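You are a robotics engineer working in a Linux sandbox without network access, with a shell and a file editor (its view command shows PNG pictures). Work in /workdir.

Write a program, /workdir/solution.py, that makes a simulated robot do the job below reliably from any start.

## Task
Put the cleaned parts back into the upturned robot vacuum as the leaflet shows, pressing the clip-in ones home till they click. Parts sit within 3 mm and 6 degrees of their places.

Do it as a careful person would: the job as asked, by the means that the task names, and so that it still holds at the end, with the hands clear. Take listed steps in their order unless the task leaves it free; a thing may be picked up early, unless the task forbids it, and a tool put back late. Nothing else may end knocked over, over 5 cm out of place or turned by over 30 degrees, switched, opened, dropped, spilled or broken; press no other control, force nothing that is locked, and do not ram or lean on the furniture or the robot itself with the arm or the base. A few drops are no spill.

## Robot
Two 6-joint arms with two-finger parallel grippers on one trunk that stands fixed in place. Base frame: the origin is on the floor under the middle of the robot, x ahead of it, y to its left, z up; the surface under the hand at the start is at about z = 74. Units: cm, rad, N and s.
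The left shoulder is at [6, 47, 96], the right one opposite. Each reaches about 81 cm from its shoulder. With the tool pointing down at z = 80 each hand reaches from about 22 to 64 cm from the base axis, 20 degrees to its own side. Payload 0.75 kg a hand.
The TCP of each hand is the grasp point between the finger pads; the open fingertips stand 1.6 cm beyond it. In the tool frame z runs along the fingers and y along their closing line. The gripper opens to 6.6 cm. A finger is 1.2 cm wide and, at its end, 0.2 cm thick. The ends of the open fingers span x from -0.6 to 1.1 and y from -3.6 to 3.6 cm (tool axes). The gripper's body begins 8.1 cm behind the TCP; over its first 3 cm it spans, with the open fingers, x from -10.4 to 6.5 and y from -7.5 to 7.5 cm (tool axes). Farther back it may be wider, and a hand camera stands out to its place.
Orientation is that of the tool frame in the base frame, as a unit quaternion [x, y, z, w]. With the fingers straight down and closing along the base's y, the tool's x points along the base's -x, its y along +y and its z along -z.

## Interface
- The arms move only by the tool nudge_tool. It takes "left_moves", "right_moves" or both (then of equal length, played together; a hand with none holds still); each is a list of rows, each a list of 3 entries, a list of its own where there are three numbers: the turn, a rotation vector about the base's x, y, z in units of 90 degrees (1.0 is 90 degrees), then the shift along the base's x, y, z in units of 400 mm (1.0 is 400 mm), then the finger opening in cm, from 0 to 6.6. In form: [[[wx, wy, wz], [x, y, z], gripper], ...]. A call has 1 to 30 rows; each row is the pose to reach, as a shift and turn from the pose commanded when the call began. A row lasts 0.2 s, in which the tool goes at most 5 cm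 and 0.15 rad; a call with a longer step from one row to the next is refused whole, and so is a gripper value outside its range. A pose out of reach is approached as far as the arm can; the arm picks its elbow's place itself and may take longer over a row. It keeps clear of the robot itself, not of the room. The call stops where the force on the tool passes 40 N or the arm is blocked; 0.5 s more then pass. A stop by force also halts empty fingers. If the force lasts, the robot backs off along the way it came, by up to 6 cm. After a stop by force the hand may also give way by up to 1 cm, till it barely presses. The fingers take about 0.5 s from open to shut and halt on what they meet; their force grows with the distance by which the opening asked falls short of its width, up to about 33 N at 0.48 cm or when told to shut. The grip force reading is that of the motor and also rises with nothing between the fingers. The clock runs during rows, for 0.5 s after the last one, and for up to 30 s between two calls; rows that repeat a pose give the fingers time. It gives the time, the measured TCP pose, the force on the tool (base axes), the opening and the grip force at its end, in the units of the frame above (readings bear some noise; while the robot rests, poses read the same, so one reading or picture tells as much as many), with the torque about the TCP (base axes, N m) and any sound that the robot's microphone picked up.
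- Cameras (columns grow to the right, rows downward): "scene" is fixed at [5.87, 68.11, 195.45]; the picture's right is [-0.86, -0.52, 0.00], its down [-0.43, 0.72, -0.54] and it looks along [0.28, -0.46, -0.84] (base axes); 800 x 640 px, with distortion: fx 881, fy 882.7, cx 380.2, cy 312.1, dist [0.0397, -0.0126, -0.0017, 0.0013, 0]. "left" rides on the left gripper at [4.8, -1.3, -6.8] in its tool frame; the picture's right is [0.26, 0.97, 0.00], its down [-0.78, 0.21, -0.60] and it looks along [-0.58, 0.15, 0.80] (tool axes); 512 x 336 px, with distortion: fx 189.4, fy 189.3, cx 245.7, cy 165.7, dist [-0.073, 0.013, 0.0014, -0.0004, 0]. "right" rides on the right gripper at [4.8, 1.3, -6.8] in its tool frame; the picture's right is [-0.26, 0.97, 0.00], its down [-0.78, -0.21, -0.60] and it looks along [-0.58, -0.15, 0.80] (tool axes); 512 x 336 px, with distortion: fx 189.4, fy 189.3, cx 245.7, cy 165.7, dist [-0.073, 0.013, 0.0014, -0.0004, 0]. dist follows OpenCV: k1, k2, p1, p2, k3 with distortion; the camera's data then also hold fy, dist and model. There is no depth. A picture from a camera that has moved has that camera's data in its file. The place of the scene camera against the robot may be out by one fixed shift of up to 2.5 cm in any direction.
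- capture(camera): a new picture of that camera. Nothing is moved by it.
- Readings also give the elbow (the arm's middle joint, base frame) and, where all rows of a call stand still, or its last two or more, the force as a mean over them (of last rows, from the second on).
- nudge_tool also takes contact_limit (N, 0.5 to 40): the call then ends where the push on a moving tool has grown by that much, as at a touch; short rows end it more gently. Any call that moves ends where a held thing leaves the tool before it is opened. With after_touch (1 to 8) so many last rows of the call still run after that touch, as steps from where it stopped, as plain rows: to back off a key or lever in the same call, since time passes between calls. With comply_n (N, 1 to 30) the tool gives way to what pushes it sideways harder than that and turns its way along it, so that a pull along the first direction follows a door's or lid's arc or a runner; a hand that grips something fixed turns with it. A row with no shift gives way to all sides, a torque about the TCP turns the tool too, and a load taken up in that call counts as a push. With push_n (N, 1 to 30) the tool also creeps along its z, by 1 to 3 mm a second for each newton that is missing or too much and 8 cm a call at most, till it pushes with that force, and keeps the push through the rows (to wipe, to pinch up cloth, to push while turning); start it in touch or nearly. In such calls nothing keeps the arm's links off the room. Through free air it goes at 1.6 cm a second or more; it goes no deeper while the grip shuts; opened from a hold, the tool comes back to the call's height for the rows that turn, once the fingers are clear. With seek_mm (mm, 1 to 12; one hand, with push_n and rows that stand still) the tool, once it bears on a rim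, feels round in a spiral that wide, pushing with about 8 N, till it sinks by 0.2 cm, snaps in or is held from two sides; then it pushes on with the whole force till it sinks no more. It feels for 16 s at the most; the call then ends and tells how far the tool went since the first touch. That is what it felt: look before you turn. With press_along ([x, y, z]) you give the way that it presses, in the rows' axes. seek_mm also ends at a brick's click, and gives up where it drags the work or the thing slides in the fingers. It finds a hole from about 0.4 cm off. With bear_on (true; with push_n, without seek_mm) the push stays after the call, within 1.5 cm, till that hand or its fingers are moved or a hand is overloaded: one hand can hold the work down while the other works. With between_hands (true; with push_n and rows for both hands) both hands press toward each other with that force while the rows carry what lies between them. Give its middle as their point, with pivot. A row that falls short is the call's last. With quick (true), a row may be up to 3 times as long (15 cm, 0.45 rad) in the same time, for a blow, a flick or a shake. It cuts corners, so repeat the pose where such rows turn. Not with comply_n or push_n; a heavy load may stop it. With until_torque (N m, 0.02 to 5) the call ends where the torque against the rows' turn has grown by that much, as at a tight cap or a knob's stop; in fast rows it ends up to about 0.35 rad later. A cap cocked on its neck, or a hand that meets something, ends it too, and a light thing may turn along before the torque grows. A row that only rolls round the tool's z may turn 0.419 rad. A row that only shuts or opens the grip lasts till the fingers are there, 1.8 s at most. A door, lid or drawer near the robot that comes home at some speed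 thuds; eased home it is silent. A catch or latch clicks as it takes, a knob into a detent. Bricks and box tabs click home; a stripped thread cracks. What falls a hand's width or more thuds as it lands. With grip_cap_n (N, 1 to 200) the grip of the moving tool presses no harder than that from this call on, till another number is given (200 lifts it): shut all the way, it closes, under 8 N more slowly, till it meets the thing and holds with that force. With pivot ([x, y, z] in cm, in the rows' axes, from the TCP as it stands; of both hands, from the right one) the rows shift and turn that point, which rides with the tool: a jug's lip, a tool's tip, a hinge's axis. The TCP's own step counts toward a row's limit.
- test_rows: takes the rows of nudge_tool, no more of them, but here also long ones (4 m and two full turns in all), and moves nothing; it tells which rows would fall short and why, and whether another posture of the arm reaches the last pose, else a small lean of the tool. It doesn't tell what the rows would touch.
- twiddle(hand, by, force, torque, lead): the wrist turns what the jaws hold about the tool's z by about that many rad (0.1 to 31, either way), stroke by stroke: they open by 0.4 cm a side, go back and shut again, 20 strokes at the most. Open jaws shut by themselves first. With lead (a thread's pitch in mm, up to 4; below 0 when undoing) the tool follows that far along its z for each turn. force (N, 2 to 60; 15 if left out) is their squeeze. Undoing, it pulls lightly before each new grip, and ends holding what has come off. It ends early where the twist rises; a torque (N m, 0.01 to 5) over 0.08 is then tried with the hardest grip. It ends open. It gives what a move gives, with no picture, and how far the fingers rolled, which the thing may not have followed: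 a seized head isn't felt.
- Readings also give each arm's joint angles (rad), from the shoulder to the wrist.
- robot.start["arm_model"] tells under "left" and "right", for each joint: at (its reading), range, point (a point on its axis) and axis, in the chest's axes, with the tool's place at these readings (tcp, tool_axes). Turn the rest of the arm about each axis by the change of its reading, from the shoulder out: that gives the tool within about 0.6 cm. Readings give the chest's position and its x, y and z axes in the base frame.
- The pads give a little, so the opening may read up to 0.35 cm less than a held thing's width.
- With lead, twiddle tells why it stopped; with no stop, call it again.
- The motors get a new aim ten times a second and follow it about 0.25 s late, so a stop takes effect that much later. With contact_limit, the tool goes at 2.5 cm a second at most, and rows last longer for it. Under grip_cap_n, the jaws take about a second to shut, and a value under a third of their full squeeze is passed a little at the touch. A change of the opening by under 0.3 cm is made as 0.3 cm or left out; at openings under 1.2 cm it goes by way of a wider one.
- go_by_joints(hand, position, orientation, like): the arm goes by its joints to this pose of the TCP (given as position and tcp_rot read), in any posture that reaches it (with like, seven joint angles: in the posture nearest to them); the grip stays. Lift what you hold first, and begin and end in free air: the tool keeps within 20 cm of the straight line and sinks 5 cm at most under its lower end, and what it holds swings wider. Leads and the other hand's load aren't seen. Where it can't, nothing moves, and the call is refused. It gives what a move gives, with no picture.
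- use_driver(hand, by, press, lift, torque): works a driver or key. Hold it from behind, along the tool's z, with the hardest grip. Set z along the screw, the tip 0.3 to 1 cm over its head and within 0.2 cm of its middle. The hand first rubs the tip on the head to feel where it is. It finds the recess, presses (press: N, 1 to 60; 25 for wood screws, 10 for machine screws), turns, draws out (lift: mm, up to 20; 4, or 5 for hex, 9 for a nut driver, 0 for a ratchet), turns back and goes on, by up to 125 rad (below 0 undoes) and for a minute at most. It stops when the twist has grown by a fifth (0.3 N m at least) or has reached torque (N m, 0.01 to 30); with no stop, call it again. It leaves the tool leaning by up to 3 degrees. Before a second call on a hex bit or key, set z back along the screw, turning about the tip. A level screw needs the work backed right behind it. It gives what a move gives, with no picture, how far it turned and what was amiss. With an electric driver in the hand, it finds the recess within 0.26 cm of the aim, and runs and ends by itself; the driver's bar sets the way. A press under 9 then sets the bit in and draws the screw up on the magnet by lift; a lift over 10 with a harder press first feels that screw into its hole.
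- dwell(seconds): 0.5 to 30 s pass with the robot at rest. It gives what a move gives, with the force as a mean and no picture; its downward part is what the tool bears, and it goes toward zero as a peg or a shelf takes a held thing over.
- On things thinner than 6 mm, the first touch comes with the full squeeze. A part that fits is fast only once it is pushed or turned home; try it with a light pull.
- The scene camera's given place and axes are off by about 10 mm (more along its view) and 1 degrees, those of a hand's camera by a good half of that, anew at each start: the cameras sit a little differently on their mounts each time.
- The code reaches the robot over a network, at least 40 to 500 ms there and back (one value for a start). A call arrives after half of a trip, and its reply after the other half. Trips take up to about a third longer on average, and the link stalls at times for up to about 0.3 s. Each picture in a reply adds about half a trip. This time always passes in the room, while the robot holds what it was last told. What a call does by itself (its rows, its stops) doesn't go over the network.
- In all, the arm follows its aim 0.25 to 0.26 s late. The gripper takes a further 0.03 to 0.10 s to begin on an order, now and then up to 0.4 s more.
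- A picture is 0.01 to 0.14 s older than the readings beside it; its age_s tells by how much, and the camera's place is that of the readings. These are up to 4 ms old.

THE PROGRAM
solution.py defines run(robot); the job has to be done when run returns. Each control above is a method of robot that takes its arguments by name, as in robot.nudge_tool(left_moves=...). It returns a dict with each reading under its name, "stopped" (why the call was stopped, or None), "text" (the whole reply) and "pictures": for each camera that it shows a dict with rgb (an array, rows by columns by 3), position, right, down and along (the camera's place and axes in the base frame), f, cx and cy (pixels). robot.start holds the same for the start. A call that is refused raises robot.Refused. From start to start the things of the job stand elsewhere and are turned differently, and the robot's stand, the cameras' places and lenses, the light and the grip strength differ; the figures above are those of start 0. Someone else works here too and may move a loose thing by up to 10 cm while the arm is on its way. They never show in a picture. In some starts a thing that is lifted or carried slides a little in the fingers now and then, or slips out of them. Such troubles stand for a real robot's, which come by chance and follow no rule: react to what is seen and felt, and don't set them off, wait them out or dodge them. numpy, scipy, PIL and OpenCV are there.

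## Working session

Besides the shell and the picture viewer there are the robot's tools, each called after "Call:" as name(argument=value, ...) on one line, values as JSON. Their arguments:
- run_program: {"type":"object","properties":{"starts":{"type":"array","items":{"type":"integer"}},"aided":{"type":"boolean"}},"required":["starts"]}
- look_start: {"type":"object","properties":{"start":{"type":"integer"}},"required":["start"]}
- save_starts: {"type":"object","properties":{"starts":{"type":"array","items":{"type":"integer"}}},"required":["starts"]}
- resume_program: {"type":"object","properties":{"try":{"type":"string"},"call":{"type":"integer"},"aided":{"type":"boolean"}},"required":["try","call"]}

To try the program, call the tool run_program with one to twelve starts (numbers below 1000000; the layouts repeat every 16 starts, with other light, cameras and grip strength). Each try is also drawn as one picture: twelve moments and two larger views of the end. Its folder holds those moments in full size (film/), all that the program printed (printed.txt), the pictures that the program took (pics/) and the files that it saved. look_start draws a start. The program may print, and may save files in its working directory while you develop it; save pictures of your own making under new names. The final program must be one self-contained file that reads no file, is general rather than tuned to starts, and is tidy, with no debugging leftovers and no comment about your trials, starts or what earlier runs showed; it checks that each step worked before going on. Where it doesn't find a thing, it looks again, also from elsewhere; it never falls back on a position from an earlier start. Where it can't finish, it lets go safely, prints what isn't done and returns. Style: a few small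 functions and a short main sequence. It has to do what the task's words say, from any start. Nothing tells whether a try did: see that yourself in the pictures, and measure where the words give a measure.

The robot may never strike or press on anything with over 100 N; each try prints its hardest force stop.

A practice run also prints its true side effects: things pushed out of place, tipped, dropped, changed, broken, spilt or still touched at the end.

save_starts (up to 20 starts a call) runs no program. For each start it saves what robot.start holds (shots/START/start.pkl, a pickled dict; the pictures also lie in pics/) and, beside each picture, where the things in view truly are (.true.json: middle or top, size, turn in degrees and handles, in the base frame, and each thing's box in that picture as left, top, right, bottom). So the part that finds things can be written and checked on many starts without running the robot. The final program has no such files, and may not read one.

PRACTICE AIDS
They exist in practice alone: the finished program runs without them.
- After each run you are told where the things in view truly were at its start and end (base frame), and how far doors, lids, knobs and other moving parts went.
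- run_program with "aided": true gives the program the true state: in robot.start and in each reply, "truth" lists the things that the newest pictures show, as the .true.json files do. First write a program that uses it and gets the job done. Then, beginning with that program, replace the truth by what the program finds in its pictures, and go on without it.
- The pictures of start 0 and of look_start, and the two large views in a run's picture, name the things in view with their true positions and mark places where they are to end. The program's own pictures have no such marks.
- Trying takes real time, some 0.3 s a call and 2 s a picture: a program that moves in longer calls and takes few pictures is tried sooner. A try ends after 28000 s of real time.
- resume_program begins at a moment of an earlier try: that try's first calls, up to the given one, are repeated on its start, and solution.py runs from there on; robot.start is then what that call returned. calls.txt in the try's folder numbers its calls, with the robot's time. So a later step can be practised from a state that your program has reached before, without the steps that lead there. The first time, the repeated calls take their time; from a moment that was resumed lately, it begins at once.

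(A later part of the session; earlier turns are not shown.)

```bash
cd /workdir; wc -l src/*.py; cat src/j_handle.py
```

```text
   98 src/a_geometry.py
  284 src/b_vision.py
   89 src/c_robot_model.py
  185 src/d_deck.py
  103 src/f_calibrate.py
   97 src/g_plan.py
  216 src/h_arm.py
  255 src/i_find.py
  226 src/j_handle.py
  160 src/k_main.py
 1713 total


# ---------------------------------------------------------------- handling a part

PADS = pose((0.3, 0, 1.2))      # where the fingers pinch, in the tool's frame


class Load:
    """A part in a hand: its pose in the tool's frame."""

    def __init__(self, arm, part, grasp):
        self.arm, self.part, self.grasp, self.origin = arm, part, grasp, part.place
        off = untwist(inv(arm.tool) @ part.place @ grasp.tool)
        self.held = twist(off * [1, 0, 1, 1, 1, 1]) @ inv(grasp.tool)
        self.shape = part.kind.shape
        if part.kind is FOAM:
            self.shape = slab(*np.where(np.abs(self.held[1, :2]) > 0.7, arm.width + 0.05, FOAM.size[:2]) / 2, FOAM.size[2], 0.08, DARK)
        self.quality, arm.least_width = 0.0, 0.5 * grasp.width - 0.07
        part.lose()

    @property
    def place(self):
        return self.arm.tool @ self.held

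    @property
    def points(self):
        return apply(self.held, lattice(*[(-0.5, 0.5)] * 2, (0, 1)) * self.part.kind.size)

    def tool_for(self, place):
        return place @ inv(self.held)

    def fit(self, picture, hiders, shift, turn, slip=np.zeros(6), reaches=(10, 6, 3, 2)):
        held = twist(slip) @ inv(PADS) @ self.held
        return picture.fit(self.shape, self.arm.tool @ PADS @ held, hinged(shift, turn, held), hiders, reaches)

    def check(self, picture, hiders=(), margin=0.05):
        """Refit the part in the hand. Once seen, it is taken as slid or tipped only if that fits much better, and about as well."""
        usual, first = self.part.kind.usual, not self.quality
        best = still = self.fit(picture, hiders, *(((0.2, 0.08, 0.2), (2.5, 2.5, 3)) if first else (0.015, 0.15)))

        def merit(fit):
            return fit.quality if fit is still else fit.quality - margin * usual - max(self.quality - fit.quality, 0)

        for sag, tip in [(z, a) for z in (0, 0.6) for a in (0, -0.15, 0.15, -0.35, 0.35)]:
            slips = [self.fit(picture, hiders, (0.25, 0.03, 0.25), (1, 5, 0.5), np.r_[x, 0, sag, 0, tip, 0]) for x in (0, -0.6, 0.6)]
            best = max([best, *slips], key=merit)
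            if best.quality > 0.8 * usual:
                break
        if best.quality > 0.45 * usual and (first or best is not still):
            self.held, self.quality = inv(self.arm.tool) @ best.place, self.quality or min(best.quality, 0.9 * usual)
        return best


def find_again(bench, picture, part):
    """Refit a part in a close picture. False if it isn't about where it was."""
    kind, hiders = part.kind, bench.casing + bench.hiders(picture, part)
    info = resting(part.place) if part.on_table else loose(0.3, 3)
    fit = picture.search(kind.shape, part.place, info, 0.9, range(-90, 90, 10) if kind is CASTER else (-5, 0, 5), hiders, 6)
    if fit.quality > 0.55 * kind.usual:
        part.place = fit.place
    return fit.quality > 0.55 * kind.usual


def find_deck_again(bench, picture, step):
    """Refit the vacuum, which may slide on the table, and the cassette if the step is about that."""
    held = [(bench.load.shape, bench.load.place, 0.1)] if bench.load else []
    hiders = held + [(shape, T, 0.25 * (shape is not WHEEL.shape)) for shape, T, _ in bench.hiders(picture)]
    level = pose((*bench.deck[:2, 3], TABLE + DECK_HEIGHT)) @ spin(Z, heading(bench.deck))
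    fit = picture.fit(DECK, level, loose((0.2, 0.2, 0.1), (0.3, 0.3, 0.5)), hiders, (8, 5, 3, 2))
    if fit.quality < 0.6:
        other = picture.search(DECK, level, lying(level), 3, steps(9, 3), hiders)
        fit = other if other.quality > fit.quality + 0.08 else fit
    if fit.quality > 0.45 and fit.amount > 30:
        for part in bench.parts:
            if part.seated:
                part.place = fit.place @ inv(bench.deck) @ part.place
        bench.deck = fit.place
    if step.within:
        holder = bench.holder(step)
        info = loose((0.05, 0.05, 0.05), (0.2, 0.2, 0.4))
        holder.place = picture.fit(holder.kind.shape, holder.place, info, bench.casing + bench.hiders(picture, holder) + held, (4, 3, 2)).place
    return fit


def pick(bench, side, part, grasp):
    """Take a part into the hand. False if it no longer lies as the grasp was planned for."""
    arm, planned = bench.use(side), part.place
    arm.opening = WIDE
    arm.travel(raised(planned @ grasp.tool, 3.5 + part.kind.size[2] / 2))
    if not find_again(bench, arm.look(), part):
        part.lose()
        return False
    if apart(planned, part.place)[0] > 1.2 or apart(planned, part.place)[1] > 8:
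        return False
    goal, arm.opening = part.place @ grasp.tool, grasp.opening
    tips = finger_points(grasp.opening)[:8]
    over = apply(part.place, part.kind.corners)[:, 2].max() - apply(goal, tips)[:, 2].min()
    arm.approach(raised(goal, np.clip(over, 0, 2.5) + 0.3), tips, 0.22)
    if arm.lower(goal) > 0.3:
        raise Trouble(f"the fingers met something above the {part.kind.name}")
    arm.grip(0, 7, grip_cap_n=12 if part.kind is FOAM else 200)
    bench.load = Load(arm, part, grasp)
    arm.slide(raised(arm.tool, 3))
    picture = arm.look()
    bench.load.check(picture, bench.hiders(picture))
    return True


def let_go(bench):
    """Open the fingers and lift them off. The part stays where it is."""
    load, arm, bench.load = bench.load, bench.load.arm, None
    load.part.place, arm.least_width = load.place, None
    arm.grip(load.grasp.release, 4)
    arm.slide(raised(arm.tool, 2), 1.0)
    arm.opening = WIDE
    arm.slide(raised(arm.tool, 2.5))


def put_down(bench, place):
    load, arm = bench.load, bench.load.arm
    arm.travel(raised(load.tool_for(place), 3), load.points)
    load.check(arm.look())
    arm.approach(raised(load.tool_for(place), 0.5), load.points, 0.3)
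    if arm.lower(raised(load.tool_for(place), -0.2), load.held[:3, 3]) > 1.2 and place is not load.origin:
        raise Trouble(f"something is in the way of the {load.part.kind.name}")
    let_go(bench)
    load.part.place = place


def insert(bench, step, turn):
    """Lower the part into its bay and let go. If it lands on the rim, lift it, look and aim anew."""
    load, arm, underside = bench.load, bench.load.arm, step.kind.corners[::2]

    def tool_at(height, aside=np.zeros(3)):
        return load.tool_for(pose(height * Z + aside) @ bench.seat(step) @ spin(Z, turn))

    def look(margin):
        picture = arm.look()
        load.check(picture, [(step.walls, bench.seat(step), 0.0)] + bench.hiders(picture), margin)
        find_deck_again(bench, picture, step)

    arm.travel(tool_at(step.rim + 2.5), load.points)
    for attempt in range(10):
        look(0.05)
        aside = 0.025 * min(attempt, 4) * NOISE[attempt] * [1, 1, 0]
        arm.approach(tool_at(step.rim + 0.3, aside), apply(load.held, underside), 0.075)
        tips = apply(inv(load.held), finger_points(arm.width)[:8])[:, 2].min()
        release = max(step.release, min(step.rim + 0.1 - tips, step.rim - 0.25))
        arm.lower(tool_at(release, aside), load.held[:3, 3])
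        look(0.17)
        if apply(inv(bench.seat(step)) @ load.place, underside)[:, 2].max() < max((release + step.rim) / 2 + 0.04, step.rim - 0.6):
            return let_go(bench)
        arm.shift(3.2 * Z, 3)
    raise Trouble(f"the {step.kind.name} does not go into its place")


def touch_pose(bench, point, part=None):
    """The arm and the pose with which shut fingers best press down on a point."""
    choices, obstacles = [], bench.obstacles(part)[int(HULL.room(apply(inv(bench.deck), point)) < 0):]
    tip = lattice((-0.16, 0.82), (-0.19, 0.19), [TIP])
    for side in SHOULDER:
        way = point - SHOULDER[side]
        for pitch, turn in [(pitch, turn) for pitch in np.arange(0, 56, 3) for turn in (0, 90, -90)]:
            T = spin(Z, np.degrees(np.arctan2(way[1], way[0]))) @ spin(Y, -pitch) @ DOWN @ spin(Z, turn)
            corners = apply(T, tip)
            T = pose(point - corners[corners[:, 2] < corners[:, 2].min() + 0.1].mean(0)) @ T
            cost = strain(side, T) + (pitch / 25) ** 2 + 0.5 * bench.arms[side].parked
            if part and part.kind is CASSETTE:      # across its thin dividing wall
                cost -= 8 * abs(T[:3, 0] @ part.place[:3, 0])
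            choices.append((cost + crowding(raised(T, 0.3)[None], [0], obstacles)[0], side, T))
    cost, side, T = min(choices, key=lambda choice: choice[0])
    if not np.isfinite(cost):
        raise Trouble("no fingertip reaches the place to press")
    return side, T


def touch(bench, point, part, clear, depth=0.8):
    """Bring shut fingers down on a point from so high. Gives the arm, the fingertip and how high it found the point."""
    side, goal = touch_pose(bench, point, part)
    arm, tip = bench.use(side), apply(inv(goal), point)
    arm.opening = 0
    arm.travel(raised(goal, clear))
    arm.approach(raised(goal, 0.6), [tip], 0.12)
    return arm, tip, arm.lower(raised(goal, -depth), tip) - depth


def press(bench, step, part):
    """Feel how high a part lies at its bay, and press it home. Tells whether it is there."""
    part.place, clicks, force = bench.seat(step, part.place), bench.clicks, 0
    arm, tip, height = touch(bench, part.top, part, step.rim + 2)
    most = (34 if step.clips and not part.clicked else 14 * (height > 0.3)) * (-0.6 < height < max(0.5, step.rim - 0.8))
    while bench.clicks == clicks and force < 1.6 * most and np.linalg.norm(arm.force) < most:
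        force = force + 3.5 if arm.lean(-3.5 * Z) else 0
    height = min(height, (apply(arm.tool, tip) - part.top)[2])
    if force:
        arm.lean(force * Z)
    arm.shift((3 + max(0, step.rim - part.kind.size[2])) * Z, 3)
    part.clicked |= bench.clicks > clicks
    if height < -0.6 and not force:
        part.lose()
        raise Trouble(f"the {part.kind.name} is not in its bay")
    return part.clicked if step.clips else height < 0.35


def drag(bench, part, by):
    """Draw a part over the table with a fingertip on its top."""
    arm, _, _ = touch(bench, part.top, part, 3)
    arm.shift(by, 2 * int(np.linalg.norm(by)), push_n=5, press_along=[0, 0, -1])
    arm.shift(5 * Z, 3)
    part.place = pose(by) @ part.place
    part.lose()


def pull_vacuum(bench, step):
    """Hook a fingertip into the right wheel's bay, and draw the vacuum a little way toward that arm."""
    arm, tip, _ = touch(bench, apply(bench.deck, (11.2, -1.5, -1.5)), None, 4, 0)
    way = unit((SHOULDER[arm.side] - apply(arm.tool, tip)) * [1, 1, 0])
    find_deck_again(bench, arm.look(), step)
    before = (bench.home, bench.deck)
    for _ in range(14):
        if any(apart(place, bench.deck)[0] > 2.8 or apart(place, bench.deck)[1] > 15 for place in before):
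            break
        arm.shift(0.8 * way, 2)
        find_deck_again(bench, arm.look(), step)
    arm.shift(-1.5 * way, 2)
    arm.shift(5 * Z, 3)
```

```bash
cd /workdir; cat src/k_main.py; cat src/d_deck.py
```

```text
# ---------------------------------------------------------------- the job

def resting_spots(bench, part):
    """Places where a part can be put down to be taken another way or by the other hand; none out by the leaflet."""
    kind, room = part.kind, np.hypot(*part.kind.size[:2]) / 2 + 1
    spots = lattice(np.arange(20, bench.deck[0, 3] + 13, 3.9), steps(78, 3.9), [TABLE])
    spots = spots[(bench.inset(spots) > room - 2) & (STAND.room(spots + 7 * Z) > room) & (bench.room(spots + 0.9 * Z, part) > room + 0.5)]
    places = [pose(spot) @ spin(Z, turn) @ rest for spot in spots[::1 + len(spots) // 70] for turn in range(0, 360, 30) for rest in kind.rests]
    if kind is WHEEL:
        places += [bench.deck @ pose((x, -6.4, 0)) @ spin(Z, turn) for x in (-8.3, 8.3) for turn in (90, 270)]
    return places


def goals_of(bench, step, seat=None):
    return [raised((bench.seat(step) if seat is None else seat) @ spin(Z, turn), step.release) for turn in step.kind.turns]


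def choose_route(bench, step, part, shunned):
    """The hand and grasp for the next move, where it takes the part, and its turn if that is into the bay."""
    goals = goals_of(bench, step)
    route = plan_route(step.kind, part.place, goals, resting_spots(bench, part), bench.obstacles(part), shunned)
    if route:
        side, grasp, place = route[0]
        return side, grasp, place, next((turn for turn, goal in zip(step.kind.turns, goals) if goal is place), None)


def choose_drag(bench, step, part):
    """The shift over the table that best brings a part within reach and clear of its neighbours."""
    shifts = np.array([far * spin(Z, turn)[:3, 0] for far in (4, 7, 10, 13) for turn in range(0, 360, 20)])
    body = apply(part.place, lattice(*[np.linspace(-0.5, 0.5, 5)] * 2, (0, 1)) * part.kind.size) * [1, 1, 0] + (TABLE + 0.9) * Z
    room = bench.room(body + shifts[:, None, None] * np.linspace(0, 1, 6)[:, None, None], part).min(-1)
    cost = reach_costs(part.kind, [pose(shift) @ part.place for shift in shifts])
    cost = (cost + reach_costs(part.kind, goals_of(bench, step)).min(0).clip(max=8)).min(1)
    cost += 0.15 * np.linalg.norm(shifts, axis=1) + (3 - room[:, -1]).clip(0) + 20 * (min(room[0, 0], 0.8) - room.min(1)).clip(0)
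    cost[bench.inset(part.top + shifts) < 1] = np.inf
    if not part.on_table or not np.isfinite(cost.min()):
        raise Trouble(f"no way was found to bring the {part.kind.name} to its place")
    return shifts[cost.argmin()]


def far_off(bench):
    """Whether the cassette's bay lies at the very end of the arms' reach."""
    seat = next(bench.seat(step) for step in STEPS if step.kind is CASSETTE)
    return max(reach_costs(step.kind, goals_of(bench, step, seat @ step.seat)).min() for step in STEPS if step.within) > 1.7


def lies_in_bay(bench, step, part):
    """Look how a part lies that was let go at its bay: level in it, on its rim or with one side down."""
    kind, side = step.kind, next(arm.side for arm in bench.arms.values() if not arm.parked)
    picture, = photograph(bench, side, [apply(bench.seat(step), step.rim * Z)], 17) or [bench.use(side).look()]
    find_deck_again(bench, picture, step)
    seat = bench.seat(step, part.place)
    starts = [seat, raised(seat, step.rim / 2), raised(seat, step.rim), part.place]
    for way, share in [(way, share) for way in (X, -X, Y, -Y) for share in (0.5, 1)]:
        half = np.abs(way) @ kind.corners[-1]
        tilt = min(np.degrees(np.arctan(share * step.rim / half / 2)), 25)
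        starts.append(seat @ pose(0.4 * way + (step.rim - half * np.sin(np.radians(tilt))) * Z) @ spin(np.cross(way, Z), tilt))
    hiders = [(step.walls, seat, 0.0)] + bench.hiders(picture, part)
    fits = [picture.fit(kind.shape, start, loose(0.25, 2.5), hiders, (8, 5, 3, 2)) for start in starts]
    fit = max(fits, key=lambda fit: fit.quality * min(1, fit.amount / 25) + 0.06 * (fit is fits[0]))
    part.place = fit.place
    if fit.quality < 0.5 * kind.usual:
        part.lose()
        return False
    return (apply(inv(seat) @ fit.place, kind.corners) - kind.corners)[:, 2].max() < 0.6


def free_hands(bench, step):
    """Put back what is still held after trouble. What has slipped out over its bay may lie in it."""
    load = bench.load
    if load and load.arm.least_width is not None:
        put_down(bench, load.origin)
    elif load:
        part, bench.load = load.part, None
        part.place, part.at_bay = load.place, np.linalg.norm((load.place - bench.seat(step))[:2, 3]) < 2
        if not part.at_bay:
            part.lose()


def take_up(bench, step, part, shunned):
    """Get the part into a hand. Gives the move that it was taken for, or None if it is to be looked at again."""
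    for _ in range(3):
        move = choose_route(bench, step, part, shunned)
        if move is None:
            return drag(bench, part, choose_drag(bench, step, part))
        shunned.append(move[:2])
        if pick(bench, move[0], part, move[1]):
            return move
        shunned.pop()
        if part.place is None:
            return None


def bring(bench, step, part, shunned):
    """Move the part once: into its bay, or to where it can be taken better."""
    locate(bench, part)
    move = take_up(bench, step, part, shunned)
    if move is not None and move[3] is None:
        put_down(bench, move[2])
        shunned.pop()
    elif move is not None:
        clicks = bench.clicks
        insert(bench, step, move[3])
        part.at_bay, part.clicked = True, bench.clicks > clicks


def send_home(bench, step, part):
    part.at_bay = False
    for _ in range(2):
        if press(bench, step, part):
            return
        if not lies_in_bay(bench, step, part):
            raise Trouble(f"the {part.kind.name} lies askew")
    print(f"the {part.kind.name} lies in its place, but was not felt to go home")


def do_step(bench, step):
    part = next(part for part in bench.parts if part.kind is step.kind and not part.seated)
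    shunned, troubles = [], 0
    if step.kind is CASSETTE and far_off(bench):
        pull_vacuum(bench, step)
    for _ in range(20):
        try:
            free_hands(bench, step)
            if part.at_bay:
                send_home(bench, step, part)
                part.seated = True
                return
            bring(bench, step, part, shunned)
        except Trouble as trouble:
            print(trouble)
            troubles += 1
            if troubles > 5:
                break
    raise Trouble(f"the {step.kind.name} could not be brought to its place")


def leave(bench, step):
    """Put down what a hand still holds, and take both hands away."""
    for action in (lambda: free_hands(bench, step), lambda: bench.load and let_go(bench), *(arm.park for arm in bench.arms.values())):
        try:
            action()
        except Trouble as trouble:
            print(trouble)


def run(robot):
    bench, left = Bench([Arm(robot, side) for side in SHOULDER]), list(STEPS)
    try:
        bench.deck = bench.home = calibrate(bench.arms.values())
        survey(bench)
        bench.mark_bounds()
        while left:
            do_step(bench, left[0])
            left.pop(0)
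    except Trouble as trouble:
        print(f"Stopped: {trouble}. Not done: {', '.join(step.kind.name for step in left)}.")
    leave(bench, (left or STEPS)[0])


# ---------------------------------------------------------------- the vacuum and its parts

TABLE, DECK_HEIGHT, RADIUS = 74.0, 7.0, 15.5
ON_SIDE = pose((-2.7, 0, 1.6)) @ spin(Y, 90)
BAYS = [(both(6.11), both(2.91, 9.28)), (both(7.11), both(1.49, -1.15)), (both(7.11), both(1.49, 2.11)), (both(3.71), both(2.01, -7.01)),
        *((both(1.71, x), both(4.01, 0.48)) for x in (-11.3, 11.3)), *((both(0.37, x), both(1.21, 0.48)) for x in (-8, 8))]


def deck_shape():
    """The upturned vacuum. Its frame lies on the deck, with y toward the dust cassette's bay."""
    s = Shape(0.4)
    for x, y in BAYS:
        s.patch(x, y, 0, HOLLOW)
    s.ring(pose((0, -12.4, 0)), 1.66, 0, 0, MARK, HOLLOW).ring(pose(), 15.15, 0, 0, MARK, PALE)
    s.patch((7, 10.07), (6.2, 10.1), 0, WHITE)
    for k in (-1, 1):
        s.patch(both(0.79, 12.39 * k), both(0.49, -5.9), 0.05, HOLLOW).patch(both(0.685, 3.6 * k), both(0.99, -12.2), 0.05, ANY)
        s.drum(pose((9.02 * k, -9.69, 0)), 0.27, (0, 0.88), 0.1, ANY, rims=(1,))
    return s


def slab(x, y, z, radius, tone, kind=SOLID):
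    return Shape().box(both(x), both(y), (0, z), radius, tone, kind)


def plate_on_plug(plate, plug, tone):
    return slab(*plug, 0.8, 0.05, tone, ROUND).box(both(plate[0]), both(plate[1]), (0.8, 1), 0.05, tone, ROUND)


def window(shape, x, y, z, kind, tone, face=Z):
    """The four edges round an opening."""
    for (a, b), normal in zip([((x[0], y[0]), (x[1], y[0])), ((x[0], y[1]), (x[1], y[1])),
                               ((x[0], y[0]), (x[0], y[1])), ((x[1], y[0]), (x[1], y[1]))], (Y, -Y, X, -X)):
        shape.line((*a, z), (*b, z), face, normal, 0, kind, tone)
    return shape


def roller_shape(tone):
    s = Shape().drum(pose((0, 0, 1.4)) @ spin(Y, 90), 1.31, both(6.23), 0, tone, rims=())
    return s.box((-7, -6.23), both(1.39), (0, 2.8), 0.2, DARK).box((6.23, 7), both(1.39), (0, 2.8), 0.2, DARK)


def guard_shape():
    s = Shape(0.35).box(both(8.5), both(3.8), (0.78, 1.8), 0.04, YELLOW, ROUND)
    s.lumps.clear()
    window(s, both(6.03), both(3.23), 1.8, ROUND, YELLOW).box(both(6.2), both(0.39), (1.4, 2.4), 0.04, YELLOW, ROUND)
    for k in (-1, 1):
        s.line((-7.3, 3.23 * k, 0.78), (7.3, 3.23 * k, 0.78), -Z, -k * Y, 0, ROUND, YELLOW)
        s.block(both(8.5), both(0.28, 3.52 * k), (0.78, 1.8), 0.04).block(both(0.6, 7.9 * k), both(3.8), (0.78, 1.8), 0.04)
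        s.block(both(1.2, 7.23 * k), both(3.8), (1.55, 1.8), 0.04).box(both(0.27, 8 * k), both(1.1), (0, 0.78), 0.03, DARK, ROUND)
    return s


def cassette_shape():
    s = slab(6, 2.8, 4, 0.04, SLATE)
    s.lumps.clear()
    for k in (-1, 1):
        window(s, both(2.82, 2.93 * k), both(2.53), 4, SOLID, ANY)
        s.block(both(6), both(0.135, 2.665 * k), (0, 4), 0.04).block(both(0.125, 5.875 * k), both(2.8), (0, 4), 0.04)
    return s.block(both(0.11), both(2.8), (0, 4), 0.04).block(both(6), both(2.8), (0, 0.25), 0.04)


def wheel_shape():
    axle = pose((0, 0, 2.8)) @ spin(Y, 90)
    s = slab(1.62, 3.91, 3, 0.22, DARK).drum(axle, 2.6, both(0.95), 0.4, DARK)
    return s.ring(axle, 1.71, 0.95, 0, MARK, WHITE).ring(axle, 1.71, -0.95, 0, MARK, WHITE, -1)


def caster_shape():
    barrel = [(k * x, r * np.cos(a), 2.33 + 0.97 * r * np.sin(a)) for x, r in ((0.44, 1.11), (0.91, 0.66)) for k in (-1, 1)
              for a in np.linspace(0, np.pi, 7)]
    return Shape(0.12).drum(pose(), 1.55, (0, 2.33), 0.05, PALE).facets(np.array(barrel), DARK)


def brush_shape():
    s = Shape(0.15).drum(pose(), 1.09, (0, 1.65), 0.08, ORANGE)
    for k in (-1, 1):
        s.drum(pose((0, 0, 1)) @ spin(Y, 90 * k), 0.24, (1, 2.2), 0.05, ORANGE, rims=(1,))
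        a, b, c, d = [(k * x, y, 1.12) for x, y in ((2.2, -0.08), (4.6, -0.45), (4.6, 0.45), (2.2, 0.08))]
        s.line(a, b, Z, -Y, 0, MARK, DARK).line(b, c, Z, k * X, 0, MARK, DARK).line(c, d, Z, Y, 0, MARK, DARK)
        s.block(both(1.2, 3.4 * k), both(0.3), (1, 1.1), 0.03)
    return s


class Grasp:
    """The tool's pose in a part's frame, the part's width there, and how much worse than the best grasp it is.

    A rough grasp is good for turning a part over, but not for putting it in."""

    def __init__(self, tool, width, cost, rough):
        self.tool, self.width, self.cost, self.rough = tool, width, cost, rough
        self.opening, self.release = min(WIDE, width + 1.8), min(WIDE, width + 0.8)


def pinches(turns, points, width, cost=0.0, pitches=steps(55, 5), past=None, rest=pose()):
    """Grasps that close along y, turned by turns. The fingertips end at the point's height, or so far past the point."""
    grasps = []
    for turn, point, pitch in [(t + flip, p, a) for t in turns for flip in (0, 180) for p in points for a in pitches]:
        raised = 0.49 * abs(np.sin(np.radians(pitch))) if past is None else 0
        tool = pose(np.add(point, raised * Z)) @ spin(Z, turn) @ spin(Y, pitch) @ DOWN @ pose((-0.33, 0, (past or 0) - TIP))
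        grasps.append(Grasp(inv(rest) @ tool, width, cost + 0.3 * np.hypot(*point[:2]), past is not None))
    return grasps


class Kind:
    """A kind of part. Its frame lies in the middle of its underside, as it is to sit in the vacuum.

    usual is the share of its edges that a picture shows as a rule, and blob the patch of it that has its tone."""

    def __init__(self, name, shape, size, tone, usual, grasps, turns=(0, 180), rests=(pose(),), blob=None):
        self.name, self.shape, self.size, self.tone, self.usual = name, shape, np.array(size), tone, usual
        self.grasps, self.turns, self.rests, self.blob = grasps, turns, rests, blob
        self.corners = lattice(*[both(half) for half in (self.size[:2] if blob is None else np.array(blob)) / 2], (0, size[2]))
        for grasp in grasps:    # the camera ought to see the near end of a part in the hand
            grasp.cost += np.clip(1.5 * (apply(inv(grasp.tool), self.corners)[:, 0].max() - 4.3), 0, 4)

    def doubt(self, rest):
        """The turns that a part may have against its footprint."""
        if self.blob is not None:
            return range(0, 180, 12)
        sides = np.abs(rest[:2, :3]) @ self.size
        return [a + b for a in (-8, 0, 8) for b in range(0, 180 if rest[2, 2] > 0.5 else 360, 90 if np.ptp(sides) < 2.5 else 180)]


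def along(offsets, height):
    return [(x, 0, height) for x in offsets]


def filter_grasps():
    return pinches([0], [(0, 0, 0.55)], 4.6) + pinches([90], [(0, 0, 0.55)], 5.2, 0.3)


SLANTS = (-55, -50, -45, 45, 50, 55)
DECK = deck_shape()
CASING = Shape().drum(pose(), RADIUS, (-DECK_HEIGHT, -0.03), 0, ANY)
BATTERY = Kind("battery pack", slab(3.6, 1.9, 2.03, 0.3, BLUE).patch(both(2.53), both(1.22), 2.05, WHITE), (7.2, 3.8, 2), BLUE, 0.8,
               pinches([0], along((0, -1.5, 1.5), 0.95), 3.8))
COVER = Kind("battery cover", plate_on_plug((4.2, 2.5), (3.6, 1.9), DARK), (8.4, 5, 1), DARK, 0.85,
             pinches([0], along((0, -1, 1, -2.5, 2.5), 0.5), 5))
GREEN_ROLLER, RED_ROLLER = (Kind(name + " roller", roller_shape(tone), (14, 2.8, 2.8), tone, 0.7,
                                 pinches([0], along((0, -3.4, 3.4, -5, 5), 0.9), 2.6)) for name, tone in (("green", GREEN), ("red", RED)))
GUARD = Kind("roller guard", guard_shape(), (17, 7.6, 2.4), YELLOW, 0.7, pinches([0], along((0, -4.7, 4.7), 1.5), 0.8))
CASSETTE = Kind("dust cassette", cassette_shape(), (12, 5.6, 4), STEEL, 0.6,
                pinches([0], along((0, -2.4, 2.4, -4, 4), 2.4), 5.6) + pinches([90], [(0, 0, 2.7)], 0.25, 0.5, steps(45, 5))
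                + pinches([0], lattice(both(3.6), both(2.66), [3.3]), 0.25, 0, SLANTS, past=1)
                + pinches([90], lattice(both(5.87), both(0.5), [3.3]), 0.25, 0, SLANTS, past=1), turns=(0,))
FOAM = Kind("foam filter", slab(2.6, 2.3, 1.3, 0.08, DARK), (5.2, 4.6, 1.3), DARK, 0.85, filter_grasps())
PLEATED = Kind("pleated filter", window(slab(2.6, 2.3, 1.4, 0.05, TEAL), both(2.31), both(2), 1.4, MARK, TEAL), (5.2, 4.6, 1.4), TEAL, 0.65,
               filter_grasps())
LID = Kind("cassette lid", plate_on_plug((6, 2.8), (5.6, 2.4), STEEL), (12, 5.6, 1), STEEL, 0.75,
           pinches([0], along((0, -2.4, 2.4, -4, 4), 0.5), 5.6))
BRUSH = Kind("side brush", brush_shape(), (9.2, 2.2, 1.7), ORANGE, 0.75, pinches([0, -25, 25], [(0, 0, 0.5)], 2.2), blob=(2.2, 2.2))
CASTER = Kind("swivel caster", caster_shape(), (3.1, 3.1, 3.4), DARK, 0.68, pinches(range(0, 180, 30), [(0, 0, 1.2)], 3.1), blob=(2, 2))
WHEEL = Kind("wheel unit", wheel_shape(), (3.2, 7.8, 5.4), DARK, 0.8,
             pinches([90], [(0, 0, 3.4)], 1.9) + pinches([0], [(0, 0, 3.88)], 5, 0.5, steps(70, 5), past=0.4)
             + pinches([90], [(0, 0, 1.1)], 5.3, rest=ON_SIDE), rests=(pose(), ON_SIDE))


class Step:
    """One of the leaflet's steps: the part, and where its underside is to sit on the deck (or in another part).

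    It meets the rim of its bay so far above that seat, and is let go so far above it. Walls hide what lies in the bay."""

    def __init__(self, kind, seat, rim, release, bay=None, clips=True, within=None):
        self.kind, self.seat, self.rim, self.release, self.clips, self.within = kind, pose(seat), rim, release, clips, within
        self.walls = Shape()
        for k in (-1, 1) if bay else ():
            self.walls.block(both(5, k * (bay[0] + 5)), both(15), (-3, rim - 0.03))
            self.walls.block(both(15), both(5, k * (bay[1] + 5)), (-3, rim - 0.03))


STEPS = [Step(BATTERY, (0, -7.01, -2.8), 2.8, 2.0, (3.71, 2.01), clips=False),
         Step(COVER, (0, -7.01, -0.6), 0.6, 0.25, (3.71, 2.01)),
         Step(GREEN_ROLLER, (0, 2.11, -2.2), 2.2, 1.45, (7.11, 1.49), clips=False),
         Step(RED_ROLLER, (0, -1.15, -2.2), 2.2, 1.45, (7.11, 1.49), clips=False),
         Step(GUARD, (0, 0.48, -0.8), 0.8, 0.2, (8.37, 1.21)),
         Step(CASSETTE, (0, 9.28, -3.5), 3.5, 1.3, (6.11, 2.91)),
         Step(FOAM, (2.93, 0, 0.25), 3.75, 3.33, clips=False, within=CASSETTE),
         Step(PLEATED, (2.93, 0, 1.55), 2.45, 2.03, clips=False, within=CASSETTE),
         Step(LID, (0, 0, 3.3), 0.7, 0.35, within=CASSETTE),
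         Step(CASTER, (0, -12.4, -1.5), 1.5, 0.45, (1.66, 1.66)),
         *(Step(WHEEL, (x, 0.48, -3), 3, 0.3, (1.71, 4.01)) for x in (11.3, -11.3)),
         *(Step(BRUSH, (x, -9.69, 0), 0.88, 0.25) for x in (9.02, -9.02))]
```

```bash
cd /workdir; cat src/g_plan.py src/h_arm.py
```

```text
# ---------------------------------------------------------------- choosing grasps and routes

LIMITS = np.array([(-2.2, -1.6, 0.55, -1.7, 0.3, -2.9), (2.2, 1.18, 2.7, 1.7, 2.1, 2.9)])
EASY = np.array([(-1.8, -1.0, 1.0, -0.8, 0.7, -2.4), (1.8, 0.85, 2.4, 0.8, 1.8, 2.4)])
STAND = Shape().block((-40, 17.7), both(70), (60, 82.4))
for shoulder in SHOULDER.values():
    STAND.drum(pose(shoulder), 9.5, (-20, 0), 0, ANY)
HULL = Shape().drum(pose(), RADIUS + 0.7, (-DECK_HEIGHT, 0.05), 0, ANY)
BODY = np.r_[lattice((-0.5, 3.3), np.linspace(-7.4, 7.4, 5), (-8, -11)), lattice((-8.3, -4.5), (-3.3, 0, 3.3), (-8.3, -11)),
             lattice((-10.4,), (-3, 0, 3), (-11, -14)), lattice((6.4,), (-3, 0, 3), (-7.5, -9)), lattice((4.8,), (-3, 0, 3), (-6.2,)),
             lattice((-4, 4), (-4, 4), (-15, -20))]


def finger_points(openings):
    cuts = [(TIP, -0.2, 0.85, 0.2), (0.9, -0.45, 1.0, 0.5), (0.1, -0.7, 1.15, 0.85), (-0.9, -1.05, 1.35, 1.3),
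            (-2.4, -1.6, 1.8, 2.0), (-4, -2.2, 2.9, 2.3), (-6.5, -2.9, 2.9, 2.3)]
    shut = np.array([(x, k * (y + 1e-6), z) for z, x0, x1, thick in cuts for x in (x0, x1) for y in (0, thick) for k in (-1, 1)])
    return shut + np.multiply.outer(openings, np.sign(shut) * Y / 2)


def strain(side, T):
    """How awkward tool poses are for an arm and its camera; infinite where it can't take them."""
    q = inverse(side, T)
    over = np.maximum((q - EASY[1]) / (LIMITS[1] - EASY[1]), (q - EASY[0]) / (LIMITS[0] - EASY[0])).clip(0)
    tilt = np.degrees(np.arccos(np.clip(-T[..., 2, 2], -1, 1)))
    sight = np.degrees(np.arcsin(np.clip(T[..., 2, :3] @ unit(np.array([4.5, 0, -8.4])), -1, 1)))
    cost = 3 * (over ** 2).sum(-1) + (tilt / 40) ** 2 + (np.maximum(52 - sight, 0) / 25) ** 2
    lowest = T[..., 2, 3] + (T[..., 2, :3] @ BODY.T).min(-1)
    return np.where((over.max(-1) < 1) & (tilt < 58) & (lowest > TABLE + 0.5), cost, np.inf)


def clearance(points, obstacles):
    """For each set of points, the least room to the table, the robot's stand and the obstacles (shape, place)."""
    room = np.minimum(points[..., 2] - TABLE, STAND.room(points))
    for shape, place in obstacles:
        local = apply(inv(place), points)
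        near = np.linalg.norm(local, axis=-1) < shape.extent() + 3
        room[near] = np.minimum(room[near], shape.room(local[near]))
    return room.min(-1)


def crowding(tools, openings, obstacles):
    """A cost for the hand at these poses and on its way down to them; infinite where it would hit something."""
    fingers, body = ((points @ np.swapaxes(tools[:, :3, :3], 1, 2) + tools[:, None, :3, 3]) for points in (finger_points(openings), BODY))
    near = clearance(np.concatenate([fingers, fingers + 1.5 * Z, fingers + 3 * Z], 1), obstacles)
    far = clearance(body, obstacles)
    return np.where((near < 0.03) | (far < 0.5), np.inf, 4 * (0.3 - near).clip(0) + 0.5 * (2 - far).clip(0))


def reach_costs(kind, places):
    """For each place of the part (rows), the cost of holding it there with each arm and grasp (columns)."""
    grasps, costs = np.array([grasp.tool for grasp in kind.grasps]), []
    for some in np.array_split(places, 1 + len(places) // 30):
        tools = some[:, None] @ grasps
        above = tools + (pose(5 * Z) - pose())
        costs.append(np.hstack([strain(side, tools) + np.where(np.isfinite(strain(side, above)), 0, np.inf) for side in SHOULDER]))
    return np.vstack(costs)


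def plan_route(kind, start, goals, spots, obstacles, shunned=()):
    """The cheapest way to one of the goals, if need be with stops at spots: a list of (side, grasp, place to put it)."""
    holds = [(side, grasp) for side in SHOULDER for grasp in kind.grasps]
    places = [start, *goals, *spots]
    cost = reach_costs(kind, places) + [grasp.cost / 2 for _, grasp in holds]
    cost[0] += [3 * sum(side == s and apart(grasp.tool, g.tool)[1] < 20 for s, g in shunned) for side, grasp in holds]
    cost[1:1 + len(goals)] += [25 * grasp.rough for _, grasp in holds]
    checked = set()
    for _ in range(150):
        route = cheapest_route(cost, len(goals), 3 if spots else 1)
        fresh = {place for leg in route for place in leg[::2]} - checked
        if not fresh:
            return [(*holds[hold], places[to]) for _, hold, to in route]
        for place in fresh:
            usable = np.flatnonzero(np.isfinite(cost[place]))
            grasps = [holds[hold][1] for hold in usable]
            openings = [grasp.release if 0 < place <= len(goals) else grasp.opening for grasp in grasps]
            tools = places[place] @ np.array([grasp.tool for grasp in grasps])
            cost[place, usable] += crowding(tools, openings, obstacles + [(kind.shape, places[place])])
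        checked |= fresh
    return []


def cheapest_route(cost, goals, legs):
    """Legs (from, hold, to) from place 0 to one of the next so many places."""
    left, choices, route, at = np.r_[np.inf, np.zeros(goals), np.full(len(cost) - goals - 1, np.inf)], [], [], 0
    for _ in range(legs):
        onward = cost + left[:, None]
        total = cost + onward.min(0) + 5
        choices.append((total.min(1) < left, total.argmin(1), onward.argmin(0)))
        left = np.minimum(left, total.min(1))
    for better, hold, to in choices[::-1]:
        if better[at]:
            route.append((at, hold[at], to[hold[at]]))
            at = route[-1][2]
    return route


# ---------------------------------------------------------------- moving an arm

PLAY = np.radians([0.3, 0.6, 0.52, 0.15, 0.14, 0.2])    # friction lets a joint trail its command by about this much
STIFFNESS = np.array([43, 265, 227, 10, 50, 10]) * 100  # N cm for each radian
CRUISE = 87.5                                           # what a hand carries travels above this height
NOISE = np.random.default_rng(0).normal(size=(1500, 3))


class Arm:
    """One arm with its camera. Its tool pose is the true one: the readings with the joints' zero errors added."""

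    def __init__(self, robot, side):
        self.robot, self.side, self.opening, self.clicks, self.parked = robot, side, WIDE, 0, False
        self.least_width = None     # while they hold a part, the fingers are at least this far apart
        self.zero, self.mount = np.zeros(6), nominal_mount(side)
        self.play, self.slack, self.way = PLAY.copy(), np.zeros(6), np.zeros(6)
        self.whites = [table_white(robot.start["pictures"][side]["rgb"])]
        self.read(robot.start)

    @property
    def tool(self):
        return forward(self.side, self.q + self.zero)

    @property
    def aim(self):
        """The joint angles that are being commanded."""
        return self.q + self.slack

    def read(self, reply):
        self.counts = np.delete(reply[self.side + "_joint angles"], 2)
        self.q = inverse(self.side, pose(reply[self.side + "_position"], forward(self.side, self.counts)[:3, :3]), UPPER_ARM + FOREARM)
        self.stopped = reply.get("stopped")
        self.width, self.force = reply[self.side + "_gripper_width"], np.array(reply[self.side + "_ft_force"])

    def rows(self, begin, poses):
        return [[list(untwist(T @ inv(begin))[3:] / (np.pi / 2)), list((T - begin)[:3, 3] / 40), float(self.opening)] for T in poses]

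    def send(self, poses, **options):
        """Command these poses, one a row. Tells whether all rows were run."""
        poses, self.parked = [forward(self.side, self.aim), *poses], False
        for first in range(0, len(poses) - 1, 20):
            try:
                reply = self.robot.nudge_tool(**{self.side + "_moves": self.rows(poses[first], poses[first + 1:first + 21])}, **options)
            except self.robot.Refused as refusal:
                raise Trouble(f"a move was refused: {refusal}") from None
            self.read(reply)
            self.clicks += any(sound in str(reply.get("heard")) for sound in ("snap", "click"))
            if self.least_width is not None and (self.width < self.least_width or "left the tool" in str(self.stopped)):
                self.slack, self.least_width = np.zeros(6), None
                raise Trouble("a part is no longer in the fingers")
            if self.stopped or any("out of reach" in key for key in reply):
                self.slack = np.zeros(6)
                return False
        return True

    def nudge(self, end, rows, **options):
        """Change the command in a straight line, and keep track of where each joint's command lies within its play."""
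        before, start, begin = self.counts, self.q, forward(self.side, self.aim)
        change = untwist(inv(begin) @ end)
        if not self.send([begin @ twist(change * min(1, k / rows)) for k in range(1, rows + 2)], **options):
            return False
        moved = self.counts - before
        slack, sure, way = inverse(self.side, end, UPPER_ARM + FOREARM) - start - moved, np.abs(moved) > np.radians(0.13), np.sign(moved)
        turned = sure & (way == -self.way) & (np.abs(moved).max() < 0.04)
        self.play = np.clip(self.play + turned * 0.2 * (slack * way - self.play), 0.6 * PLAY, 1.6 * PLAY)
        stuck = np.abs(slack) > self.play + np.radians(0.08)
        self.slack = np.where(sure, way * self.play, np.clip(slack, -self.play, self.play) - stuck * np.sign(slack) * np.radians(0.06))
        self.way = np.where(sure, way, self.way)
        return True

    def follow(self, stops, pace=3.0):
        """Go through these true joint angles, taking up each joint's play where it starts or turns back."""
        here, slack, path = self.q + self.zero, self.slack, [self.aim]
        for stop in stops:
            slack = np.where(np.abs(stop - here) > np.radians(0.05), np.sign(stop - here) * self.play, slack)
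            begin, end, here = path[-1], stop - self.zero + slack, stop
            poses = forward(self.side, np.linspace(begin, end, 9))
            far, turn = np.max([apart(a, b) for a, b in zip(poses, poses[1:])], axis=0) * 8
            path += list(np.linspace(begin, end, 1 + int(np.ceil(max(far / pace, turn / (2.4 * pace), 1e-6))))[1:])
        if not self.send(forward(self.side, np.array(path[1:] + path[-1:]))):
            return False
        self.slack, self.way = slack, np.sign(slack)
        return True

    def slide(self, goal, pace=2.0):
        """Go to a pose nearby in a straight line."""
        begin = self.tool
        n = 1 + int(apart(begin, goal)[0] / pace)
        return self.follow([inverse(self.side, begin @ twist(untwist(inv(begin) @ goal) * k / n)) for k in range(1, n + 1)], pace)

    def path_to(self, goal, load):
        """Joint angles on the way up, over and down to a pose."""
        points = np.r_[finger_points(self.opening), BODY, load]

        def lifted(T):
            return raised(T, max(0, CRUISE - apply(T, points)[:, 2].min()))

        def upward(T):
            return [raised(T, h) for h in np.linspace(0, (lifted(T) - T)[2, 3], 5)]

        ends = inverse(self.side, np.array([lifted(self.tool), lifted(goal)]), 58)
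        over = [lifted(T) for T in forward(self.side, np.linspace(*ends, 2 + int(np.abs(ends[1] - ends[0]).max() / 0.22)))]
        poses = upward(self.tool)[1:] + over[1:-1] + upward(goal)[::-1]
        poses = [T for T, last in zip(poses, [self.tool] + poses) if sum(apart(T, last)) > 0.01]
        return [inverse(self.side, T, 58.3) for T in poses[:-1]] + [inverse(self.side, goal, 59.2)]

    def travel(self, goal, load=np.zeros((0, 3))):
        """Go to a pose over all that stands on the table. load holds points of what the hand carries, in the tool's frame."""
        for _ in range(3):
            far, turn = apart(self.tool, goal)
            if self.slide(goal) if far < 4 and turn < 12 else self.follow(self.path_to(goal, load)):
                return
            if self.stopped:
                break
        raise Trouble(f"the {self.side} arm was stopped on its way")

    def shift(self, by, rows=1, **options):
        """Shift the commanded pose without turning it."""
        return self.nudge(pose(by) @ forward(self.side, self.aim), rows, **options)

    def command_for(self, move, point, scale):
        """The commanded shift that, given the joints' play, moves a point of the tool by so much."""
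        J = jacobian(self.side, self.q + self.zero)
        joints = np.linalg.inv(J)[:, :3]
        J[:3] += np.cross(J[3:].T, self.tool[:3, :3] @ point).T
        scale, best = np.r_[scale, np.radians([1.5, 1.5, 0.6])], np.asarray(move)
        J, wanted = J / scale[:, None], np.r_[move, 0, 0, 0] / scale
        for spread in (0.5, 0.2, 0.06, 0.02):
            tries = np.r_[[best], best + spread * NOISE]
            pull = self.slack + tries @ joints.T
            slack = np.clip(pull, -self.play, self.play)
            doubt = 0.08 * (slack - self.slack) * (np.abs(slack) > 0.7 * self.play)
            cost = (((pull - slack) @ J.T - wanted) ** 2).sum(1) + doubt ** 2 @ (J ** 2).sum(0) + ((tries - move) ** 2).sum(1)
            best = tries[cost.argmin()]
        return best

    def steer(self, move, point):
        """Move a point of the tool a little by a plain shift, which the arm makes finely."""
        self.shift(self.command_for(move, point, np.array([0.045, 0.045, 0.1])))

    def approach(self, goal, points, within):
        """Bring these points of the tool's frame down to their places on a slant, so that no joint has to turn back.

        Commanded turns are coarse, so it may take a few goes till they are all within so far of their places."""
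        slant, middle = Z + 0.3 * unit(np.cross(Z, goal[:3, 3] - SHOULDER[self.side])), np.mean(points, axis=0)

        def errors():
            return apply(goal, points) - apply(self.tool, points)

        for slack in within * np.array([1, 1.15, 1.35, 1.7, 2.3, 9]):
            self.follow([inverse(self.side, pose(k * slant) @ goal) for k in (2.9, 2.3, 1.7)], 1.0)
            askew, free = errors() - errors().mean(0), self.force[2]
            if np.abs(askew[:, :2]).max() > 0.8 * slack or np.abs(askew[:, 2]).max() > 2.5 * slack:
                continue
            for _ in range(12):
                off = errors().mean(0)
                if self.force[2] > max(free, 2) + 6:
                    return
                if off[2] > 0.1 or (off[2] > -0.15 and np.abs(errors()[:, :2]).max() < slack):
                    break
                step = np.clip(-0.5 * off[2], 0.05, 0.4)
                self.steer(np.r_[off[:2] * min(1, 1.4 * step / max(-off[2], 0.01)), -step], middle)
            if np.abs(errors()[:, :2]).max() < slack:
                return

    def lower(self, goal, point=TIP * Z):
        """Lower a point of the tool to its place, or until something bears it. Tells how far above the place it is."""
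        wound, free = 0.0, self.force[2]
        for _ in range(30):
            before = apply(self.tool, point)
            off = apply(goal, point) - before
            if off[2] > -0.06 or wound > 1.5 or (wound > 0.3 and self.force[2] > free + 3.5):
                break
            step = np.clip(-0.7 * off[2], 0.12, 0.35)
            if wound < 0.3:
                self.steer(np.r_[np.clip(off[:2], -0.12, 0.12), -step], point)
            else:
                self.shift(-step * Z)
            sunk = (before - apply(self.tool, point))[2]
            wound = max(0.0, wound + step - sunk - 0.03) * (sunk < 0.8 * step)
            free += 0.4 * (self.force[2] - free) * (sunk > 0.6 * step)
        above = (apply(self.tool, point) - apply(goal, point))[2]
        if wound > 0.3:
            self.shift(min(wound, 0.6) * Z)
        return above

    def lean(self, force):
        """Change the command by as much as makes the soft joints push with this much more force."""
        J, begin = jacobian(self.side, self.q + self.zero), forward(self.side, self.aim)
        x = J @ (J[:3].T @ force / STIFFNESS)
        rows = 1 + int(np.linalg.norm(x[:3]) / 0.5 + np.linalg.norm(x[3:]) / 0.05)
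        return self.nudge(pose(begin[:3, 3] + x[:3], twist(x)[:3, :3] @ begin[:3, :3]), rows)

    def grip(self, opening, rows=4, **options):
        self.opening = opening
        self.shift(np.zeros(3), rows - 1, **options)

    def look(self):
        data = self.robot.capture(camera=self.side)["pictures"][self.side]
        self.whites.append(table_white(data["rgb"]))
        picture = Picture(data, np.percentile(self.whites[:25], 65, axis=0), self.tool @ self.mount)
        picture.blocks = [(finger_lumps(self.width), self.tool, 0.1)]
        return picture

    def facing(self, target, distance, roll=0, pitch=0, turn=0):
        """The tool pose that shows the target above the fingers, leaning against the arm's own plane."""
        way = np.asarray(target) - SHOULDER[self.side]
        T = spin(Z, np.degrees(np.arctan2(way[1], way[0]))) @ spin(X, roll) @ spin(Y, -pitch) @ DOWN @ spin(Z, turn)
        return pose(target - apply(T @ self.mount, distance * unit(np.array([0, -0.4, 1])))) @ T

    def park(self):
        if not self.parked:
            self.travel(pose((33, -48 * MIRROR[self.side], 99)) @ DOWN)
        self.parked = True
```

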